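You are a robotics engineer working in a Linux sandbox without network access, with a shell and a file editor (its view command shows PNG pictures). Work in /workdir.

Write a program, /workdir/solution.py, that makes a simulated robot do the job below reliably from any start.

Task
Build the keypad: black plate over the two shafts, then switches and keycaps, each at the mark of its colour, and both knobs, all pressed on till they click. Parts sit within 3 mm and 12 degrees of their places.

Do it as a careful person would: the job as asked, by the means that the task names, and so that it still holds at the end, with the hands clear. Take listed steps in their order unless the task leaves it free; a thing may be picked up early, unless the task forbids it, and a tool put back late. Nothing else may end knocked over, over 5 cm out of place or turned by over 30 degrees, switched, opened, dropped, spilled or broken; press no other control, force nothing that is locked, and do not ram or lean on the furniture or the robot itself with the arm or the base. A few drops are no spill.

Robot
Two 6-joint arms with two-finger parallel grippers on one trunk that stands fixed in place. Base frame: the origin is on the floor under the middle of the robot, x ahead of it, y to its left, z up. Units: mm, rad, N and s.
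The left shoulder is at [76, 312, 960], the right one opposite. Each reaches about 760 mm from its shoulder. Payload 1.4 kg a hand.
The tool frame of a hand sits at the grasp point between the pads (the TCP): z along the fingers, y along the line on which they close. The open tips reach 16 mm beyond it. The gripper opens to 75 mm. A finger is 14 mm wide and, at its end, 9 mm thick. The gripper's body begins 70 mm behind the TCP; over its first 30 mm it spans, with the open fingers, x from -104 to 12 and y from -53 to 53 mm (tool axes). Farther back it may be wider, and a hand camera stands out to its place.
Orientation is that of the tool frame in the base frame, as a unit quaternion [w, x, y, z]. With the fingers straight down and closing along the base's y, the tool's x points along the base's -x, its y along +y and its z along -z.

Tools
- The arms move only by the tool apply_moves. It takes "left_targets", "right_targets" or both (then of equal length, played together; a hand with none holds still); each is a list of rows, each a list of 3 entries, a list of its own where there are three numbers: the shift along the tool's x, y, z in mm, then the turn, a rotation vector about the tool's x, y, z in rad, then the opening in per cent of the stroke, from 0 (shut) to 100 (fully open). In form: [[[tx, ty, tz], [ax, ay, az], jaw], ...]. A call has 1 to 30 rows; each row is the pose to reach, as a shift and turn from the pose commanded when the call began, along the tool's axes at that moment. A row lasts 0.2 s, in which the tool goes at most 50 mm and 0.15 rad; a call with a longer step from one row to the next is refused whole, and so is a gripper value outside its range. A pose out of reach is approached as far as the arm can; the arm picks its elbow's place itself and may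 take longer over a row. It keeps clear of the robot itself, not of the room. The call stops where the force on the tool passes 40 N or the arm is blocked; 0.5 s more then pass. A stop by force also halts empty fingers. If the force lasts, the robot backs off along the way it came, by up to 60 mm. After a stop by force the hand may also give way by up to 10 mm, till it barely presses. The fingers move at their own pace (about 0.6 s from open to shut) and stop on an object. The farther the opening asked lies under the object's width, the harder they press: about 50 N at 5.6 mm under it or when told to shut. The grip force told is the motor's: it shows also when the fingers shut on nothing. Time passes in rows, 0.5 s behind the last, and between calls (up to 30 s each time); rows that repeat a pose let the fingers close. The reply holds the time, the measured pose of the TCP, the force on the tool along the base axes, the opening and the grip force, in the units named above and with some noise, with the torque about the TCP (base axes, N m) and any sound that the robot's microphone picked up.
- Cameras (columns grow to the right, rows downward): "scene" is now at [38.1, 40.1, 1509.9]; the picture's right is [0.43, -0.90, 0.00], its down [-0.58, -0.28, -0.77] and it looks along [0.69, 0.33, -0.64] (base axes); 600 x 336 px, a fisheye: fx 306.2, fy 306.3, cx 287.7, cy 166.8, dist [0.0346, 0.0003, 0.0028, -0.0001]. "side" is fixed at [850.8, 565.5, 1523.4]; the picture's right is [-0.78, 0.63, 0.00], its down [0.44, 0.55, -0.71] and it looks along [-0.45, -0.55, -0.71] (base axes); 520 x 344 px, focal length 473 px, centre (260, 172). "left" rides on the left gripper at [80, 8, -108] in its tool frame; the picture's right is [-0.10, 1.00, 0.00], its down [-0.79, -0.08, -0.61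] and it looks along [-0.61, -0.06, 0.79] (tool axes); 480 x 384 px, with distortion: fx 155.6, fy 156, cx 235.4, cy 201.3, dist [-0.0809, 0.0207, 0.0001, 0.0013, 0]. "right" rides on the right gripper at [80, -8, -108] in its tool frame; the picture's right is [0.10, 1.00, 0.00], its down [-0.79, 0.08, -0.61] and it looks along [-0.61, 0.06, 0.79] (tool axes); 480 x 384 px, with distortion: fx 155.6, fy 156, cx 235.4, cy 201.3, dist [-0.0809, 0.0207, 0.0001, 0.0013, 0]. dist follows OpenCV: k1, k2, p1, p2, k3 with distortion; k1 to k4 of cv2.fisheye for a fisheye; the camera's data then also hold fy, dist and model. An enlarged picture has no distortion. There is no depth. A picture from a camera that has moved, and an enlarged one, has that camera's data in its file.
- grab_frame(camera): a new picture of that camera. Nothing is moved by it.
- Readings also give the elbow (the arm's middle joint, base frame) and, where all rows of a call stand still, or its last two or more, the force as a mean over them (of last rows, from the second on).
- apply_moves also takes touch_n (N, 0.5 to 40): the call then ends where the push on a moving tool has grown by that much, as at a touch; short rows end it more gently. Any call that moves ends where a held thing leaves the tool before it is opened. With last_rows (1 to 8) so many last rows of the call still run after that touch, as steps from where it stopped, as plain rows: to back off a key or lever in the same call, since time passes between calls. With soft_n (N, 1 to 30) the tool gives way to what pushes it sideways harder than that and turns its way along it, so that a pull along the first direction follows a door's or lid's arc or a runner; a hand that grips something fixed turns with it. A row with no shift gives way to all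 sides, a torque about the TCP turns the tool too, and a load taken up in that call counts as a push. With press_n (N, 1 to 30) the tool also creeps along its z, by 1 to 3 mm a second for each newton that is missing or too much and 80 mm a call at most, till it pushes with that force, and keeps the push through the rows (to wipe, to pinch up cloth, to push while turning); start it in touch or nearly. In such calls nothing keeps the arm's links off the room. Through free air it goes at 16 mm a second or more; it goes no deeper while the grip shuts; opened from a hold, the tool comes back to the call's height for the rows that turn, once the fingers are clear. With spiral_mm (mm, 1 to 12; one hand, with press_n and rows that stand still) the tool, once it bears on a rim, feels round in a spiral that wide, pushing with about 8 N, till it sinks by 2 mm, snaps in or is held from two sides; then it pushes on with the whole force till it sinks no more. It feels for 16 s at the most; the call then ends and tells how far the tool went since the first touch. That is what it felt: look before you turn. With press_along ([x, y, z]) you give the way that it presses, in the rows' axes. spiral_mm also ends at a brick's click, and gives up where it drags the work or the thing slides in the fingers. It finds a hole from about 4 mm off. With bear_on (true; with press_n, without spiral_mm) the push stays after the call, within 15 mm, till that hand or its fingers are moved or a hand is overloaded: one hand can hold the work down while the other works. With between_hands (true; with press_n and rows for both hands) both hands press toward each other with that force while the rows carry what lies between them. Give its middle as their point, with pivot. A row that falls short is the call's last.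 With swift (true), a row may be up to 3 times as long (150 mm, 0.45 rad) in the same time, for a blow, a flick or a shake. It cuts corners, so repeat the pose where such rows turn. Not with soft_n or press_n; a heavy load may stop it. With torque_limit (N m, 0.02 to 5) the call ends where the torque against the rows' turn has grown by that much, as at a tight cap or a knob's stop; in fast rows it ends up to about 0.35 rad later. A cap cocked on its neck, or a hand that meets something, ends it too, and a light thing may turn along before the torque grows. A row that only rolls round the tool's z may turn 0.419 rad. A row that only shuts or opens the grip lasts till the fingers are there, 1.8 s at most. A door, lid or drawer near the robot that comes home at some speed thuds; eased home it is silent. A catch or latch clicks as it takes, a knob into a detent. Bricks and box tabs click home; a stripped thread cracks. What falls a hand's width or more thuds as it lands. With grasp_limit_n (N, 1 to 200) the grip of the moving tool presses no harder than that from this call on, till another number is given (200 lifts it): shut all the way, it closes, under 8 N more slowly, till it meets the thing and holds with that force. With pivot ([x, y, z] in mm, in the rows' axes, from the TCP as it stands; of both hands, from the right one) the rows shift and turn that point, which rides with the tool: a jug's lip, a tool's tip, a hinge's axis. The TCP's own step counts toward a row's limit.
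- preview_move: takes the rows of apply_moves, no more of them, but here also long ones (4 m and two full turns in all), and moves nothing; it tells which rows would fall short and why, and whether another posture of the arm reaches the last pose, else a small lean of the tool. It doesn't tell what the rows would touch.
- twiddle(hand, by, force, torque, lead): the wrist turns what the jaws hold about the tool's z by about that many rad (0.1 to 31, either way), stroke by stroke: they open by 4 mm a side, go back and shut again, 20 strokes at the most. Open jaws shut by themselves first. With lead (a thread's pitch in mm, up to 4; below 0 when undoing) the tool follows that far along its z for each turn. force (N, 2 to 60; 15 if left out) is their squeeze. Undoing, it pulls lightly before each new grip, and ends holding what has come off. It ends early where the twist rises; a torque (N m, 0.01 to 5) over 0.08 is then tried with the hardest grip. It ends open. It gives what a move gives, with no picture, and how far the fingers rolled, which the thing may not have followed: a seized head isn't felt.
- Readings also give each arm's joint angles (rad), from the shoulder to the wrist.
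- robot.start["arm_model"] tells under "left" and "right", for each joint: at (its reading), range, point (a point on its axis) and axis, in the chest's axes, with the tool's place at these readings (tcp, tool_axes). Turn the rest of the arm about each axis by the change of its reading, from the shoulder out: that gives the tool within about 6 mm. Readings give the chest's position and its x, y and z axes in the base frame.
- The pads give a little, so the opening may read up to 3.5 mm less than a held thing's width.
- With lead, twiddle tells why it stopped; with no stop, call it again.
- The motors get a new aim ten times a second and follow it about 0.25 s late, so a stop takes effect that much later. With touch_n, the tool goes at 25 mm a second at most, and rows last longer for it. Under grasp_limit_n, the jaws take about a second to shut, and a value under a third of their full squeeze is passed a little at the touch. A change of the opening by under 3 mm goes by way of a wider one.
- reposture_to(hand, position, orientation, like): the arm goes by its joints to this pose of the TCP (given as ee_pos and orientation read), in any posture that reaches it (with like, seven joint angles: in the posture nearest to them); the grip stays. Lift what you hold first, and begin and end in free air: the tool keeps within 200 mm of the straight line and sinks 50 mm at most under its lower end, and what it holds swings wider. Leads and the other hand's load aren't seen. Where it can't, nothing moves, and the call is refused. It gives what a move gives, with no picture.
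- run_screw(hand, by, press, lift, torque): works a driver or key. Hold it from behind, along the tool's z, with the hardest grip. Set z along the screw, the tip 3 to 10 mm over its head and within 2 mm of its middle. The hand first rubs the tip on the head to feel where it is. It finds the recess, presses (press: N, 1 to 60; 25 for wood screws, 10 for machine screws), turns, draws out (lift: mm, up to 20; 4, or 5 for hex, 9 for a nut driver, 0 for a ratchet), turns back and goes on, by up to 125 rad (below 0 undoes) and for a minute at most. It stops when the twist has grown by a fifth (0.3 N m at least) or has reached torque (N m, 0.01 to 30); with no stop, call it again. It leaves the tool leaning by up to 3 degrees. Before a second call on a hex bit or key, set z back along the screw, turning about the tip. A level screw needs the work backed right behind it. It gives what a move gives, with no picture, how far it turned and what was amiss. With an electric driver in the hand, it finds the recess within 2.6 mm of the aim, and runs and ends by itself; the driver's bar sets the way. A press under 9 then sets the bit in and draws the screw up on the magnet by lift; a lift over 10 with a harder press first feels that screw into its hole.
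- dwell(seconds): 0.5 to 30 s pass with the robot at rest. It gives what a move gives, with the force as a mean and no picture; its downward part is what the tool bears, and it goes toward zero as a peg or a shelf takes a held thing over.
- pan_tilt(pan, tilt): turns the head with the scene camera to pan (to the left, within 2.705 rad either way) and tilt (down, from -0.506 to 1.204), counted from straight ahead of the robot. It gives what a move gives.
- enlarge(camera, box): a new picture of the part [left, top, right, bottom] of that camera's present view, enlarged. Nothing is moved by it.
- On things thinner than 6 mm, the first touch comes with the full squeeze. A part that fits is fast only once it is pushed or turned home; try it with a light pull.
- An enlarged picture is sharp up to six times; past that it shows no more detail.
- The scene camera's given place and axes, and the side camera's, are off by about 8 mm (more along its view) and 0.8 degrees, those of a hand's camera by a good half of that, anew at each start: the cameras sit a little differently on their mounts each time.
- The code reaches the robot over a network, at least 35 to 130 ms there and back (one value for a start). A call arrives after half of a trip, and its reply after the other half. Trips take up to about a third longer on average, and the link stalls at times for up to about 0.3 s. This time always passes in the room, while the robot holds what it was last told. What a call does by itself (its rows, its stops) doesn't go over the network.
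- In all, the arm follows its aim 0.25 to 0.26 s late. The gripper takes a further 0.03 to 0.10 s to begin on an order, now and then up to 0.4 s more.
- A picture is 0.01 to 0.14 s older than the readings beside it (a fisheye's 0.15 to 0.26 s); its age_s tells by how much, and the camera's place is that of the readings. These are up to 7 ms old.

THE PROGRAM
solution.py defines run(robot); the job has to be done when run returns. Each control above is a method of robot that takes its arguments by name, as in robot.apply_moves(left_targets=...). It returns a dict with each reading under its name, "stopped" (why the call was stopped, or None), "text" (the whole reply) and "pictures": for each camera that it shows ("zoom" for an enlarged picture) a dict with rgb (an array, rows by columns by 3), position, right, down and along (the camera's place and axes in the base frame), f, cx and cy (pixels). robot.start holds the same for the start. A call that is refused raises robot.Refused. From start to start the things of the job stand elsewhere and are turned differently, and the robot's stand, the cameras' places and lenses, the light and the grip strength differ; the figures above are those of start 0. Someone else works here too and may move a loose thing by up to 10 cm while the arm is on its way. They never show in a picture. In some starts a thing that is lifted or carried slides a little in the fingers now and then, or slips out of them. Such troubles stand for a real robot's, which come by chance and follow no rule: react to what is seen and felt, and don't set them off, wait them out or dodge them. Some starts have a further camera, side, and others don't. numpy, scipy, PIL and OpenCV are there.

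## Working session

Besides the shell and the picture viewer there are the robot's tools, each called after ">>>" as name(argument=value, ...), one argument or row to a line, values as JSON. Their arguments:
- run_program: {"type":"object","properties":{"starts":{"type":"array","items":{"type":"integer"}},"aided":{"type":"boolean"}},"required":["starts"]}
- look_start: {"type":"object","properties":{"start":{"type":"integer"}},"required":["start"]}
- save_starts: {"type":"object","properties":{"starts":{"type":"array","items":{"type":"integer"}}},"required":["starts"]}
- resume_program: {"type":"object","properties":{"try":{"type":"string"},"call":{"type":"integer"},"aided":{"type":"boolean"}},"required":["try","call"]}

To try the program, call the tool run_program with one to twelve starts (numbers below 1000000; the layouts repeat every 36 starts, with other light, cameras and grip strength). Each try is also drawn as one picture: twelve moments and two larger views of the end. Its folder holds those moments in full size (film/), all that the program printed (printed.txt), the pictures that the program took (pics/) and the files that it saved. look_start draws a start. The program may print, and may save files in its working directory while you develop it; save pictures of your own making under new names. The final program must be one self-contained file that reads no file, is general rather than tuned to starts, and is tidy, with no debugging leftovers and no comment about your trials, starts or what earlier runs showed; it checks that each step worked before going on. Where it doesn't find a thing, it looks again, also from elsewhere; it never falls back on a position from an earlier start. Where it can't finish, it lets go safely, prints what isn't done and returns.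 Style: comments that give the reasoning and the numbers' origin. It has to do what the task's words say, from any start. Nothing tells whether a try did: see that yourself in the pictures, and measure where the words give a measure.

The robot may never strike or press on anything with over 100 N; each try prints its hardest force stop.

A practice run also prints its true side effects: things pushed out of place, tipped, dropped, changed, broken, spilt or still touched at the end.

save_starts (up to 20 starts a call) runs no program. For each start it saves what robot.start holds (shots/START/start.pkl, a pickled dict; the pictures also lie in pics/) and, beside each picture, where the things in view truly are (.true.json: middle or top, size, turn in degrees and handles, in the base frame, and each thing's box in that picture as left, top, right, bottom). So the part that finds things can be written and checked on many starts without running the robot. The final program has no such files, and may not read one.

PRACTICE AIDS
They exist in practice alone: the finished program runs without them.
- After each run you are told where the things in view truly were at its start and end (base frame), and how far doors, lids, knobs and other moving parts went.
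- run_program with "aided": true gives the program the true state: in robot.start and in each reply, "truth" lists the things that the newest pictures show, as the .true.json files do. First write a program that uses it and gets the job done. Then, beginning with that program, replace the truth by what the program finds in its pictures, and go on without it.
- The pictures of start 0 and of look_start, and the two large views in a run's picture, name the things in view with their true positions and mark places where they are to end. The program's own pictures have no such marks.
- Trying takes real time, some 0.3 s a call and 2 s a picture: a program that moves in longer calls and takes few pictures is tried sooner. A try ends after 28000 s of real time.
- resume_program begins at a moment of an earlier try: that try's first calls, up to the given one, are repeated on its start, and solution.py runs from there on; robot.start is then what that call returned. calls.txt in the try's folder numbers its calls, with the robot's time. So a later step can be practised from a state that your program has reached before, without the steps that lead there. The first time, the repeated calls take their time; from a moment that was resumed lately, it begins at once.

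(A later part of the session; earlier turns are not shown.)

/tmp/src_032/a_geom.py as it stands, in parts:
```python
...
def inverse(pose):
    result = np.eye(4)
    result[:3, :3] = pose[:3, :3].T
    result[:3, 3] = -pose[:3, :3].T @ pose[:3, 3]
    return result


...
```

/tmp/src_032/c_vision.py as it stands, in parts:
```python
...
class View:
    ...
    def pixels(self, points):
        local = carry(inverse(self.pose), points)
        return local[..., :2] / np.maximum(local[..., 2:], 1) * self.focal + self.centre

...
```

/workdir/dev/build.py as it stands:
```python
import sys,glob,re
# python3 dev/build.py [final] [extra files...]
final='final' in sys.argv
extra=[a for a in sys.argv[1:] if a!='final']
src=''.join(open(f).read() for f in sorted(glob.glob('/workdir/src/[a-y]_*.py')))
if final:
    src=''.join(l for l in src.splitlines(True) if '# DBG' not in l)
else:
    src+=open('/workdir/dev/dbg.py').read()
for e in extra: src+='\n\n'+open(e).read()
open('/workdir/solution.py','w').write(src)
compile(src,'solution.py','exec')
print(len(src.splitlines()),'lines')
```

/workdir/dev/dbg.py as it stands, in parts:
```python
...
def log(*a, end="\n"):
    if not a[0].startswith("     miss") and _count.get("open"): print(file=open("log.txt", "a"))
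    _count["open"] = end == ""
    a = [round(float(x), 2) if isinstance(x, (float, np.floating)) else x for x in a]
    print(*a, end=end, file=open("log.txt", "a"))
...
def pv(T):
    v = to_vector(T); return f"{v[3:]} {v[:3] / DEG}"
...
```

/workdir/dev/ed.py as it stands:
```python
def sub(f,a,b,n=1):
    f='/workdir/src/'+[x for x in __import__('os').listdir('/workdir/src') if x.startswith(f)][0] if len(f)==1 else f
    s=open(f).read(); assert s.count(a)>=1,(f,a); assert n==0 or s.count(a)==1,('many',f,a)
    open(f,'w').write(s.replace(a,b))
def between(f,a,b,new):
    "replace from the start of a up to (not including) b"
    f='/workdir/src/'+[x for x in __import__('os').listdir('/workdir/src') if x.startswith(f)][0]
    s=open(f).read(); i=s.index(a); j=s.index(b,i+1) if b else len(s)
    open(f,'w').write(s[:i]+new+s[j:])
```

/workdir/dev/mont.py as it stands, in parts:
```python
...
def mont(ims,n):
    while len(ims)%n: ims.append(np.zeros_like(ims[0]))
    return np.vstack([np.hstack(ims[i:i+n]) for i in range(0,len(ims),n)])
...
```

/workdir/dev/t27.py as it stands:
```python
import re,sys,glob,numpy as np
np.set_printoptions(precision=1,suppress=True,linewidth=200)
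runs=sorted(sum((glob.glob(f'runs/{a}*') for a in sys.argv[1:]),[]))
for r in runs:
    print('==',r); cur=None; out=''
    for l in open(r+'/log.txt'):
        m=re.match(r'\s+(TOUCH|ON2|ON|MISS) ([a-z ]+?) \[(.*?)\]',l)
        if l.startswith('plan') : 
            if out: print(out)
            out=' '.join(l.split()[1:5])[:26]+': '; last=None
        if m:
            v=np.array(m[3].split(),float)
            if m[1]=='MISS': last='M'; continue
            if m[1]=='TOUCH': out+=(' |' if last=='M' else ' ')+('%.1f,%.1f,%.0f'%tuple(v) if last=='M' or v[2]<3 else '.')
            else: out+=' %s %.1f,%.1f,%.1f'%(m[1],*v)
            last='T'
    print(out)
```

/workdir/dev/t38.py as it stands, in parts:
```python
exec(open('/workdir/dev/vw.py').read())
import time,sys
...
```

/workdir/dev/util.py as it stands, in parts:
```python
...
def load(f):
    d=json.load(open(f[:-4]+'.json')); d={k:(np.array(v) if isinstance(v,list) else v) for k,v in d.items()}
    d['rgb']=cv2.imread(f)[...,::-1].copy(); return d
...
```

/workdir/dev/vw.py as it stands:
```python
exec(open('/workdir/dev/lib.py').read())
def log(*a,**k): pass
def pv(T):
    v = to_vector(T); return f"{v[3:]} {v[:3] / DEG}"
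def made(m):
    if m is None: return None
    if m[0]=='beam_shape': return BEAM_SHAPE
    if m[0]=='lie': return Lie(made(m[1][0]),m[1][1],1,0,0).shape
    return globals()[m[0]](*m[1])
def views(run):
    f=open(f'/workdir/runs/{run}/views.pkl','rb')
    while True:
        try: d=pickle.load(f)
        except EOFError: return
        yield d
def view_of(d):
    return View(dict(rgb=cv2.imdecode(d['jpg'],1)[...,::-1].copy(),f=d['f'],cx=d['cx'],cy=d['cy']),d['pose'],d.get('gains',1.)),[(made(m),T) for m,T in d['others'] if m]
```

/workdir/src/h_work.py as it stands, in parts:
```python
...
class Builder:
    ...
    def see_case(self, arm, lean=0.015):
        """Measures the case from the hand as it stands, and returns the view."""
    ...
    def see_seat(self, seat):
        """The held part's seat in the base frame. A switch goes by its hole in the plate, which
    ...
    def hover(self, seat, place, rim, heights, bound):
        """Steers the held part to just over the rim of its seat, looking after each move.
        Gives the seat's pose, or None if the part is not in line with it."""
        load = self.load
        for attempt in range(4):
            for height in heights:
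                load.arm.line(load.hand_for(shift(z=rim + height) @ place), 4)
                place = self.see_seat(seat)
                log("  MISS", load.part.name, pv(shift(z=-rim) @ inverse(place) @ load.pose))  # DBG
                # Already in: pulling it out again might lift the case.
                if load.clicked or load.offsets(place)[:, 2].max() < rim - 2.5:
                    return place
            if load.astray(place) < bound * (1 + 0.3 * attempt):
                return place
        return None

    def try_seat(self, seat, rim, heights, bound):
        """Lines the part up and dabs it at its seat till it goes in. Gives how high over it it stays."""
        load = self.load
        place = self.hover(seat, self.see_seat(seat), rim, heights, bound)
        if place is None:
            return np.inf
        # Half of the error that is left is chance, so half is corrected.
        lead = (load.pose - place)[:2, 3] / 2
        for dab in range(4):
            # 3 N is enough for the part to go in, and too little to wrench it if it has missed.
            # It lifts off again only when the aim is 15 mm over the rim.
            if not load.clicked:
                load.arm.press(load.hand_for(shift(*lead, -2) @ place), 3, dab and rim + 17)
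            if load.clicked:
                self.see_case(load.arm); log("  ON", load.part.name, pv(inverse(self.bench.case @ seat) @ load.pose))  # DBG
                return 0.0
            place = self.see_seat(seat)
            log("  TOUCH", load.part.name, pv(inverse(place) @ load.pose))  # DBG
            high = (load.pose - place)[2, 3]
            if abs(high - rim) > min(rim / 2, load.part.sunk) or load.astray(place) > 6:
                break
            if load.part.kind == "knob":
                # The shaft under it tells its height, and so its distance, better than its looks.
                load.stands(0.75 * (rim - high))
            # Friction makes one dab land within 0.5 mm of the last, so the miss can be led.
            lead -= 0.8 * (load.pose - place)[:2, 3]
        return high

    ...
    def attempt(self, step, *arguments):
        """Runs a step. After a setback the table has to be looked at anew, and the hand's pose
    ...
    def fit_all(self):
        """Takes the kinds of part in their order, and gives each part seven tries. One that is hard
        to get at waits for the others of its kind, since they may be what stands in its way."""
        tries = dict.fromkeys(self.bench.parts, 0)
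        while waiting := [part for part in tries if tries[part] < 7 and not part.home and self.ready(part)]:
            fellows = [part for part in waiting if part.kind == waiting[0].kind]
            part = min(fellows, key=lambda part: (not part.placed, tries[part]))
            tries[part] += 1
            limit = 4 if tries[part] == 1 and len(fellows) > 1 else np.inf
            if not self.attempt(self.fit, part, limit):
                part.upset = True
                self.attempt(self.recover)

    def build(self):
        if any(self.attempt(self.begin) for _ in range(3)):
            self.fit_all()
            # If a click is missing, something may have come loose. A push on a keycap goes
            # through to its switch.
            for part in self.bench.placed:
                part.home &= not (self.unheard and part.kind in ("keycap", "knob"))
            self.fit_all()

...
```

```bash
cd /workdir && grep -n -A14 "773.6" runs/033_start1101/texts.txt | cut -c1-250 | head -24; cat runs/0[23]*/texts.txt | grep -o "heard:.*" | sort | uniq -c; python3 - <<'EOF'
exec(open('/workdir/dev/vw.py').read())
ims=[]
for d in views('033_start1101'):
    if d['n'] in (144,149,150,151,152,154):
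        v,o=view_of(d); c=np.array([509,34,800.]); r=int(30*v.focal/np.linalg.norm(c-v.eye)); u=v.pixels(c).astype(int)
        im=np.pad(v.rgb.clip(0,255).astype(np.uint8)[...,::-1],((r,r),(r,r),(0,0)))[u[1]:u[1]+2*r,u[0]:u[0]+2*r]
        im=cv2.resize((255*(im/255)**.75).astype(np.uint8),(330,330),interpolation=cv2.INTER_CUBIC)[::-1,::-1].copy(); cv2.putText(im,str(d['n']),(2,14),0,.5,(255,255,255),1); ims.append(im)
mont(ims,3)
EOF
```

```text
5614:clock: 773.6
5615-left_ee_pos: [132.9, 584.7, 1050.7]
5616-left_orientation: [0.116, -0.586, 0.798, 0.076]
5617-left_wrist_force: [0.5, 1.2, -0.9]
5618-left_wrist_torque: [0.05, 0.02, -0.02]
5619-left_grip_width: 0.1
5620-left_finger_force: 42.9
5621-left_joint angles: [-1.33, 0.031, 0.0, 1.499, 1.335, 1.539, -0.059]
5622-left_elbow: [66.4, 322.7, 1225.7]
5623-right_ee_pos: [509.6, 42.1, 822.5]
5624-right_orientation: [0.213, -0.37, 0.9, 0.087]
5625-right_wrist_force: [-3.8, -2.9, 2.8]
5626-right_wrist_torque: [-0.01, 0.01, 0.02]
5627-right_grip_width: 17.2
5628-right_finger_force: 59.3
      3 heard: pop 
      1 heard: pop, pop 
      2 heard: pop, pop, pop 
    394 heard: snap 
      1 heard: snap, snap 
```

View /workdir/dev/a.png

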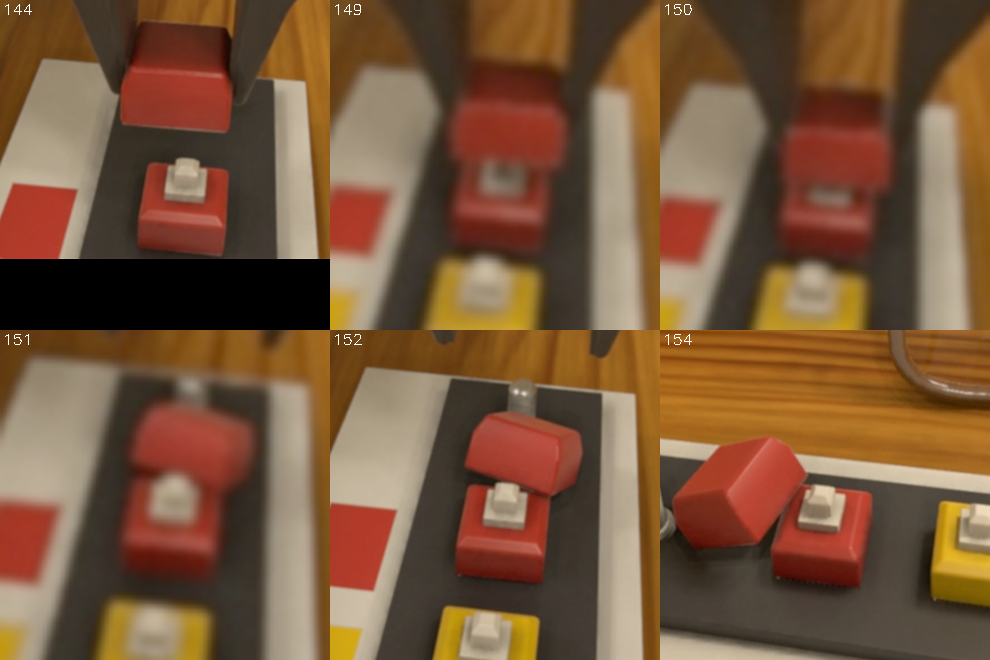

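```bash
cd /workdir && python3 - <<'EOF'
import glob,re,numpy as np
R={}
for f in sorted(glob.glob('runs/02[89]*/log.txt')+glob.glob('runs/03*/log.txt')):
    for l in open(f):
        m=re.match(r'  ON2? (?:\w+ )?(switch|keycap|knob) \[([^\]]*)\] \[([^\]]*)\]\s*(\w*)',l)
        if m and m[4]!='False':
            v=list(map(float,m[2].split())); R.setdefault(m[1],[]).append((np.hypot(*v[:2]),v[2],f[5:-8]))
for k,v in R.items():
    a=np.array([x[:2] for x in v]); print(k,len(v),'xy',np.percentile(a[:,0],[50,90,99,100]).round(2),'z',np.percentile(a[:,1],[0,10,50,90,99,100]).round(2))
    print('   ',[(round(x[0],1),x[1],x[2]) for x in sorted(v,key=lambda x:-x[0]-x[1])[:5]])
EOF
grep -E "topple|spot|UPRIGHT|SETBACK|righting|felt|part knob" runs/033_start1100/log.txt | cut -c1-200 | head -70
```

```text
switch 106 xy [0.31 0.64 1.11 1.13] z [-1.71 -0.93 -0.51 -0.09  0.26  0.55]
    [(np.float64(1.0), 0.55, '031_start134'), (np.float64(0.8), 0.27, '033_start183'), (np.float64(1.1), -0.36, '031_start127'), (np.float64(0.5), 0.16, '031_start124'), (np.float64(1.0), -0.35, '031_start109')]
keycap 124 xy [0.57 1.29 3.9  4.72] z [-1.9  -0.58  0.07  0.84  1.65  3.63]
    [(np.float64(3.2), 3.63, '033_start1101'), (np.float64(4.1), 1.42, '029_start65'), (np.float64(4.7), -1.9, '029_start47'), (np.float64(1.0), 1.72, '031_start123'), (np.float64(1.5), 1.12, '031_start116')]
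knob 63 xy [0.74 1.64 5.99 8.8 ] z [-0.99 -0.41  0.08  0.72  4.76  7.23]
    [(np.float64(8.8), 7.23, '030_start65'), (np.float64(4.3), 3.13, '029_start48'), (np.float64(0.7), 3.24, '030_start65'), (np.float64(2.4), 0.74, '031_start134'), (np.float64(1.4), 1.75, '030_start72')]
topple knob 2.37 0.0
spot knob [529.81 -92.13 765.72] [ -0.74   0.86 170.48] off [-1.75 -2.3   4.07] [0.79] 0.0 11  T[530, -88, 768]t0 T[585, -169, 768]t0
  felt 764.79 seen 765.72 bench 761.64
spot knob [445.09 150.33 753.91] [-1.02  1.25 81.77] off [ 1.03 -0.54 -6.98] [0.56, 0.17] 90.0 12  T[527, -86, 830]t1 T[585, -169, 768]t0 T[531, -93, 768]t0 T[444, 149, 852]t81 T[440, 153, 771]t90
spot knob [ 590.43 -175.97  761.75] [ -0.13   0.26 110.83] off [ 3.66 -5.89  0.09] [0.89] 0.0 14  T[527, -86, 830]t1 T[585, -169, 768]t0 T[531, -93, 768]t0 T[444, 149, 852]t81 T[440, 153, 771]t90
UPRIGHT knob T[527, -86, 830]t1 T[585, -169, 768]t0 T[531, -93, 768]t0 T[444, 149, 852]t81 T[440, 153, 771]t90
topple green keycap 2.37 0.0
spot green keycap [ 376.99 -124.32  765.1 ] [ -1.02   1.12 179.08] off [ 1.9  -3.08  4.83] [0.7] 0.0 15  T[373, -119, 765]t0
  felt 766.75 seen 765.1 bench 761.64
spot green keycap [ 359.98 -102.91  759.76] [  0.21  -0.02 120.85] off [-12.97 -11.61  -8.65] [0.88] 180.0 16  T[356, -95, 765]t180
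plan righting green keycap 180.0 right 52.0 3.01
plan righting green keycap 180.0 right 52.0 2.96
spot green keycap [352.74 -97.73 759.57] [ -0.21   0.27 120.64] off [-6.02 -0.3  -0.21] [0.9] 180.0 27  T[356, -95, 765]t180
  felt 760.34 seen 759.57 bench 761.64
spot green keycap [366.17 -89.58 757.65] [  0.47   0.08 151.63] off [  4.94   0.08 -11.83] [0.72] 90.0 30  T[364, -89, 769]t90
plan righting green keycap 90.0 left 46.0 2.52
spot green keycap [369.93 -94.92 763.  ] [  1.29   1.41 152.  ] off [ 3.75 -5.33  5.35] [0.71] 90.0 31  T[364, -89, 769]t90
  felt 766.29 seen 763.0 bench 761.64
spot green keycap [359.35 -89.13 760.35] [ 1.18 -0.83  7.51] off [-0.8   2.78 -9.71] [0.84] 0.0 32  T[358, -87, 765]t0
UPRIGHT green keycap T[358, -87, 765]t0
topple knob 2.37 0.0
not spotted knob [(0.27, '[439.07 154.39 764.27] [-0.59  0.26 20.83]', 0.0)] 33  T[527, -86, 830]t1 T[585, -169, 768]t0 T[531, -93, 768]t0 T[444, 149, 852]t81 T[440, 153, 771]t90
spot knob [438.3  147.47 762.22] [ 0.1  -0.01 78.63] off [-4.16 -4.99  0.15] [0.81] 0.0 34  T[527, -86, 830]t1 T[585, -169, 768]t0 T[531, -93, 768]t0 T[444, 149, 852]t81 T[440, 153, 771]t90
part knob [438.33 144.62 762.78] [  -0.16   -0.04 -101.63] moved [1.65 0.66 1.13] [-0.06 -0.13  0.16] 0.22 35 
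SETBACK the knob was lost from sight
topple knob 2.37 0.0
not spotted knob [(0.14, '[440.28 156.63 763.75] [-0.68  0.41 23.29]', 0.0)] 37  T[527, -86, 830]t1 T[585, -169, 768]t0 T[531, -93, 768]t0 T[444, 149, 852]t81 T[440, 153, 771]t90
spot knob [437.71 147.68 762.01] [-0.01 -0.03 41.73] off [-4.71 -4.82 -0.07] [0.73] 0.0 38  T[527, -86, 830]t1 T[585, -169, 768]t0 T[531, -93, 768]t0 T[444, 149, 852]t81 T[440, 153, 771]t90
part knob [438.32 144.42 763.01] [  -0.01   -0.19 -103.22] moved [2.3  1.38 1.37] [ 0.12 -0.11 -0.03] 0.2 39 
SETBACK the knob was lost from sight
not spotted knob [(0.44, '[435.64 153.49 763.44] [ -0.45   0.24 165.86]', 0.0), (0.0, '[382.45 109.24 761.46] [-0.01  0.04 85.87]', 0.0)] 41  T[527, -86, 830]t1 T[585, -169, 768]t0 T[531, -93, 768]t0 
not spotted knob [(0.5, '[437.02 152.16 762.54] [ -0.22   0.   169.66]', 0.0), (0.21, '[391.16  92.32 761.67] [ 0.    0.02 82.93]', 0.0)] 42  T[527, -86, 830]t1 T[585, -169, 768]t0 T[531, -93, 768]t0 
SETBACK the knob is not where it was seen
SETBACK the knob is nowhere to be seen
topple green switch 2.61 0.0
spot green switch [408.49 202.62 761.56] [ 0.06  0.14 62.27] off [-5.42 -0.73  1.32] [1.0] 0.0 45  T[411, 205, 771]t0
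SETBACK the green switch was lost from sight
spot green switch [416.48 301.69 757.64] [  0.88  -0.89 159.6 ] off [-2.19  0.62 -3.46] [0.98] 0.0 48  T[417, 303, 771]t0
UPRIGHT green switch T[417, 303, 771]t0
topple blue keycap 2.37 0.0
spot blue keycap [ 401.8  -177.01  765.38] [ -0.64   1.18 140.77] off [-0.15 -5.92  6.78] [0.88] 0.0 49  T[398, -168, 765]t0
  felt 767.74 seen 765.38 bench 761.64
spot blue keycap [407.1  195.71 759.15] [  1.06   0.27 165.83] off [ -3.01 -14.46 -10.56] [0.93] 180.0 50  T[407, 196, 765]t180
plan righting blue keycap 180.0 left 52.0 2.55
spot blue keycap [407.54 195.11 759.55] [  0.62  -0.31 166.62] off [-0.87  0.65 -2.15] [0.95] 180.0 52  T[407, 196, 765]t180
  felt 761.84 seen 759.55 bench 761.64
spot blue keycap [502.   256.75 758.24] [ -0.76  -1.1  -97.67] off [ 3.29 -0.96 -7.19] [0.78] 90.0 53  T[501, 259, 769]t90
plan righting blue keycap 90.0 left -20.0 3.37
spot blue keycap [498.93 255.92 759.41] [ -3.09  -3.72 -96.34] off [-3.07 -0.83  1.17] [0.61] 90.0 54  T[501, 259, 769]t90
  felt 761.07 seen 759.41 bench 761.64
spot blue keycap [419.4  205.66 758.11] [ -1.34   0.02 164.5 ] off [ 0.87 -0.8  -4.05] [0.86] 0.0 58  T[418, 207, 765]t0
UPRIGHT blue keycap T[418, 207, 765]t0
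```

```bash
cd /workdir && grep -nE "^case|SETBACK|^cal|^tips" runs/033_start200/log.txt | grep -B14 -A16 "right arm's" | cut -c1-170; python3 dev/t27.py 033 | tail -30
```

```text
587:case [515.1   94.09 781.48] [ -0.22  -0.21 -95.67] 0.98 158 
596:tips [-0.96  0.13  1.44] [-0.   -0.05  0.09] 0.95 160
597:case [506.36 100.52 798.49] [ -0.89   2.4  -95.45] 0.85 161 
598:cal [-0.09  0.67  0.01 -1.01 -2.03 -0.09] [519.03  93.91 793.41] -95.81 [ 0.1  -0.23 -0.01] 1.43 0.18
601:case [522.97 100.33 784.28] [  2.98  -1.25 -96.32] 1.0 162 
602:cal [ 0.22  1.21  1.12 -2.16 -1.55  0.62] [515.2   99.22 777.75] -96.23 [ 0.17  0.61 -0.01] 4.68 1.46
605:case [523.27 102.93 774.83] [  2.01  -1.85 -95.78] 0.9 163 
606:cal [-0.01  0.97  0.81 -1.44 -0.25  0.24] [513.44 100.63 778.62] -96.02 [1.14 0.61 0.12] 6.52 1.79
608:case [514.14 110.45 778.46] [  1.87   0.7  -95.08] 0.99 164 
609:cal [-0.01  0.54  0.59  0.06 -0.84  0.62] [510.59  97.29 781.72] -95.91 [ 0.2   0.28 -0.11] 6.59 2.4
612:case [511.67 100.51 780.18] [  1.41  -0.69 -96.22] 0.98 165 
613:cal [-0.06  0.62  0.73 -0.13 -0.62  0.49] [510.18  98.08 779.79] -95.88 [ 0.27  0.42 -0.09] 6.77 2.62
615:case [512.18  99.94 778.11] [  1.85  -0.31 -95.95] 0.97 166 
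616:cal [ 0.13  0.77  0.93 -0.17 -0.7   0.84] [508.56  98.65 776.93] -96.08 [ 0.18  0.34 -0.03] 7.17 2.83
617:SETBACK the right arm's views of the case do not agree
627:tips [ 0.01 -0.    0.02] [-0.   -0.05  0.02] 0.96 168
628:case [519.21 106.55 778.79] [  5.16  -4.37 -95.48] 0.61 169 
629:case lost [512.38 108.65 790.29] [  2.45   0.43 -94.9 ]
630:case lost [510.3  106.6  793.16] [  1.81  -0.12 -95.36]
631:case [512.66 108.9  789.77] [  2.45   0.49 -94.89] 1.0 170 
632:cal [-0.13  0.02  0.18  2.02 -0.58  0.63] [505.17  94.15 783.14] -95.74 [ 0.02 -0.02  0.01] 0.29 0.03
635:case [506.83  96.76 783.59] [  0.85  -0.14 -95.98] 0.97 171 
636:cal [-0.09  0.48  0.52  1.55 -0.46  0.62] [504.8   95.75 777.66] -95.78 [ 0.03 -0.    0.01] 1.13 0.32
639:case [505.37  93.04 777.45] [ -0.69  -0.37 -95.97] 0.99 172 
640:cal [-0.14  0.48  0.46  1.1  -0.62  0.48] [507.26  96.11 778.43] -95.75 [-0.2   0.43  0.03] 1.29 0.39
642:case [506.35  97.69 779.23] [  0.02   0.25 -95.47] 0.99 173 
643:cal [-0.15  0.48  0.47  0.96 -0.5   0.56] [507.46  96.81 778.63] -95.78 [-0.04  0.49  0.02] 1.23 0.43
646:case [508.9   97.36 779.93] [  0.65  -0.41 -96.14] 0.98 174 
647:cal [-0.14  0.6   0.48  0.84 -0.45  0.53] [507.52  97.35 777.79] -95.81 [-0.02  0.5   0.02] 0.98 0.4
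649:case [509.11  97.4  777.92] [  1.27  -0.32 -96.  ] 0.99 175 
650:cal [-0.01  0.65  0.57  0.89 -0.47  0.73] [506.33  97.55 776.74] -95.94 [-0.06  0.42  0.09] 1.43 0.55
plate right 15.0 0.53:  |1.5,-1.9,4 |0.4,0.3,0
press plate left 15.0: 
red switch left 15.0:  |0.3,-0.0,0 ON2 0.3,-0.1,-0.6
yellow switch left 15.0:  ON -0.5,0.1,0.1
green switch left 15.0:  ON 0.1,-0.1,-0.6
blue switch left 22.0:  |0.9,1.7,6 ON 0.2,0.1,-0.5
red keycap right 22.0:  |1.1,-3.6,3 -0.1,-0.3,1 ON2 -0.2,-0.4,-0.2
yellow keycap right 22.0:  |0.5,-0.5,0 ON2 0.8,-0.2,-0.9
green keycap right 15.0:  |0.3,-0.8,1 ON2 0.3,-0.5,-0.3
blue keycap right 15.0:  |0.6,-0.0,0 ON2 0.7,-0.2,-0.6
knob right 28.0 0.76:  |4.1,-1.2,11 ON -1.4,-0.1,0.1
knob right 15.0 0.03:  |-0.1,3.1,11 . . . |-1.0,2.8,11 ON -1.0,0.1,0.2
== runs/033_start200
plate left 8.0 0.3:  |-0.1,-0.1,-0
press plate left 15.0: 
red switch left 22.0:  ON 0.1,-0.3,-0.6
yellow switch left 15.0:  |-1.7,-2.2,6 . 0.2,-0.3,0 ON2 -0.0,-0.3,-0.4
green switch left 15.0:  |0.6,3.9,6 . 0.2,-0.5,0 ON2 0.3,-0.1,-0.8
blue switch left 15.0:  |0.3,1.9,6 . ON 0.2,-0.3,-0.6
relay red keycap left: 
red keycap left 15.0: 
red keycap left 15.0:  |-0.3,0.1,1 ON2 -0.2,0.1,0.2
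yellow keycap left 15.0:  |0.9,0.2,1 ON2 0.9,0.2,0.8 ON2 0.5,-0.0,-0.2
green keycap left 15.0:  |1.9,3.1,3 0.8,-0.9,1 ON2 0.8,-0.7,0.6 ON2 0.7,-0.3,-0.3
blue keycap left 28.0:  |1.2,3.4,3 1.3,-0.1,1 ON2 1.2,-0.1,-0.2
relay knob right 15.0: 
knob right 22.0 0.33: 
knob right 22.0 0.3:  |2.1,-0.3,11 . . . |1.4,0.1,11 ON -0.6,0.9,-0.5
relay knob right 15.0: 
knob left 15.0 0.02:  ON 0.0,-0.1,-0.5
```

```bash
cd /workdir && cat > /tmp/e3.py <<'EOF'
exec(open('dev/ed.py').read())
between('h','''            if load.clicked:
                self.see_case(load.arm); log("  ON",''','''            if abs(high - rim) >''','''            place = self.see_seat(seat)
            log("  ON" if load.clicked else "  TOUCH", load.part.name, pv(inverse(place) @ load.pose))  # DBG
            high = (load.pose - place)[2, 3]
            if load.clicked and high < load.part.entry - 1:
                return 0.0
            # A part that still stands on the rim has not caught, whatever was heard.
            load.clicks = load.arm.clicks
''')
sub('h','''                part.upset = True
''','''                # The two knobs may be taken for each other.
                for other in tries:
                    other.upset |= other.name == part.name
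''')
sub('h','any(self.attempt(self.begin) for _ in range(3))','any(self.attempt(self.begin) for _ in range(5))')
EOF
python3 /tmp/e3.py && grep -n -A26 "def try_seat" src/h_work.py && python3 dev/build.py && cp -r src /tmp/src_034
```

```text
447:    def try_seat(self, seat, rim, heights, bound):
448-        """Lines the part up and dabs it at its seat till it goes in. Gives how high over it it stays."""
449-        load = self.load
450-        place = self.hover(seat, self.see_seat(seat), rim, heights, bound)
451-        if place is None:
452-            return np.inf
453-        # Half of the error that is left is chance, so half is corrected.
454-        lead = (load.pose - place)[:2, 3] / 2
455-        for dab in range(4):
456-            # 3 N is enough for the part to go in, and too little to wrench it if it has missed.
457-            # It lifts off again only when the aim is 15 mm over the rim.
458-            if not load.clicked:
459-                load.arm.press(load.hand_for(shift(*lead, -2) @ place), 3, dab and rim + 17)
460-            place = self.see_seat(seat)
461-            log("  ON" if load.clicked else "  TOUCH", load.part.name, pv(inverse(place) @ load.pose))  # DBG
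462-            high = (load.pose - place)[2, 3]
463-            if load.clicked and high < load.part.entry - 1:
464-                return 0.0
465-            # A part that still stands on the rim has not caught, whatever was heard.
466-            load.clicks = load.arm.clicks
467-            if abs(high - rim) > min(rim / 2, load.part.sunk) or load.astray(place) > 6:
468-                break
469-            if load.part.kind == "knob":
470-                # The shaft under it tells its height, and so its distance, better than its looks.
471-                load.stands(0.75 * (rim - high))
472-            # Friction makes one dab land within 0.5 mm of the last, so the miss can be led.
473-            lead -= 0.8 * (load.pose - place)[:2, 3]
2058 lines
```

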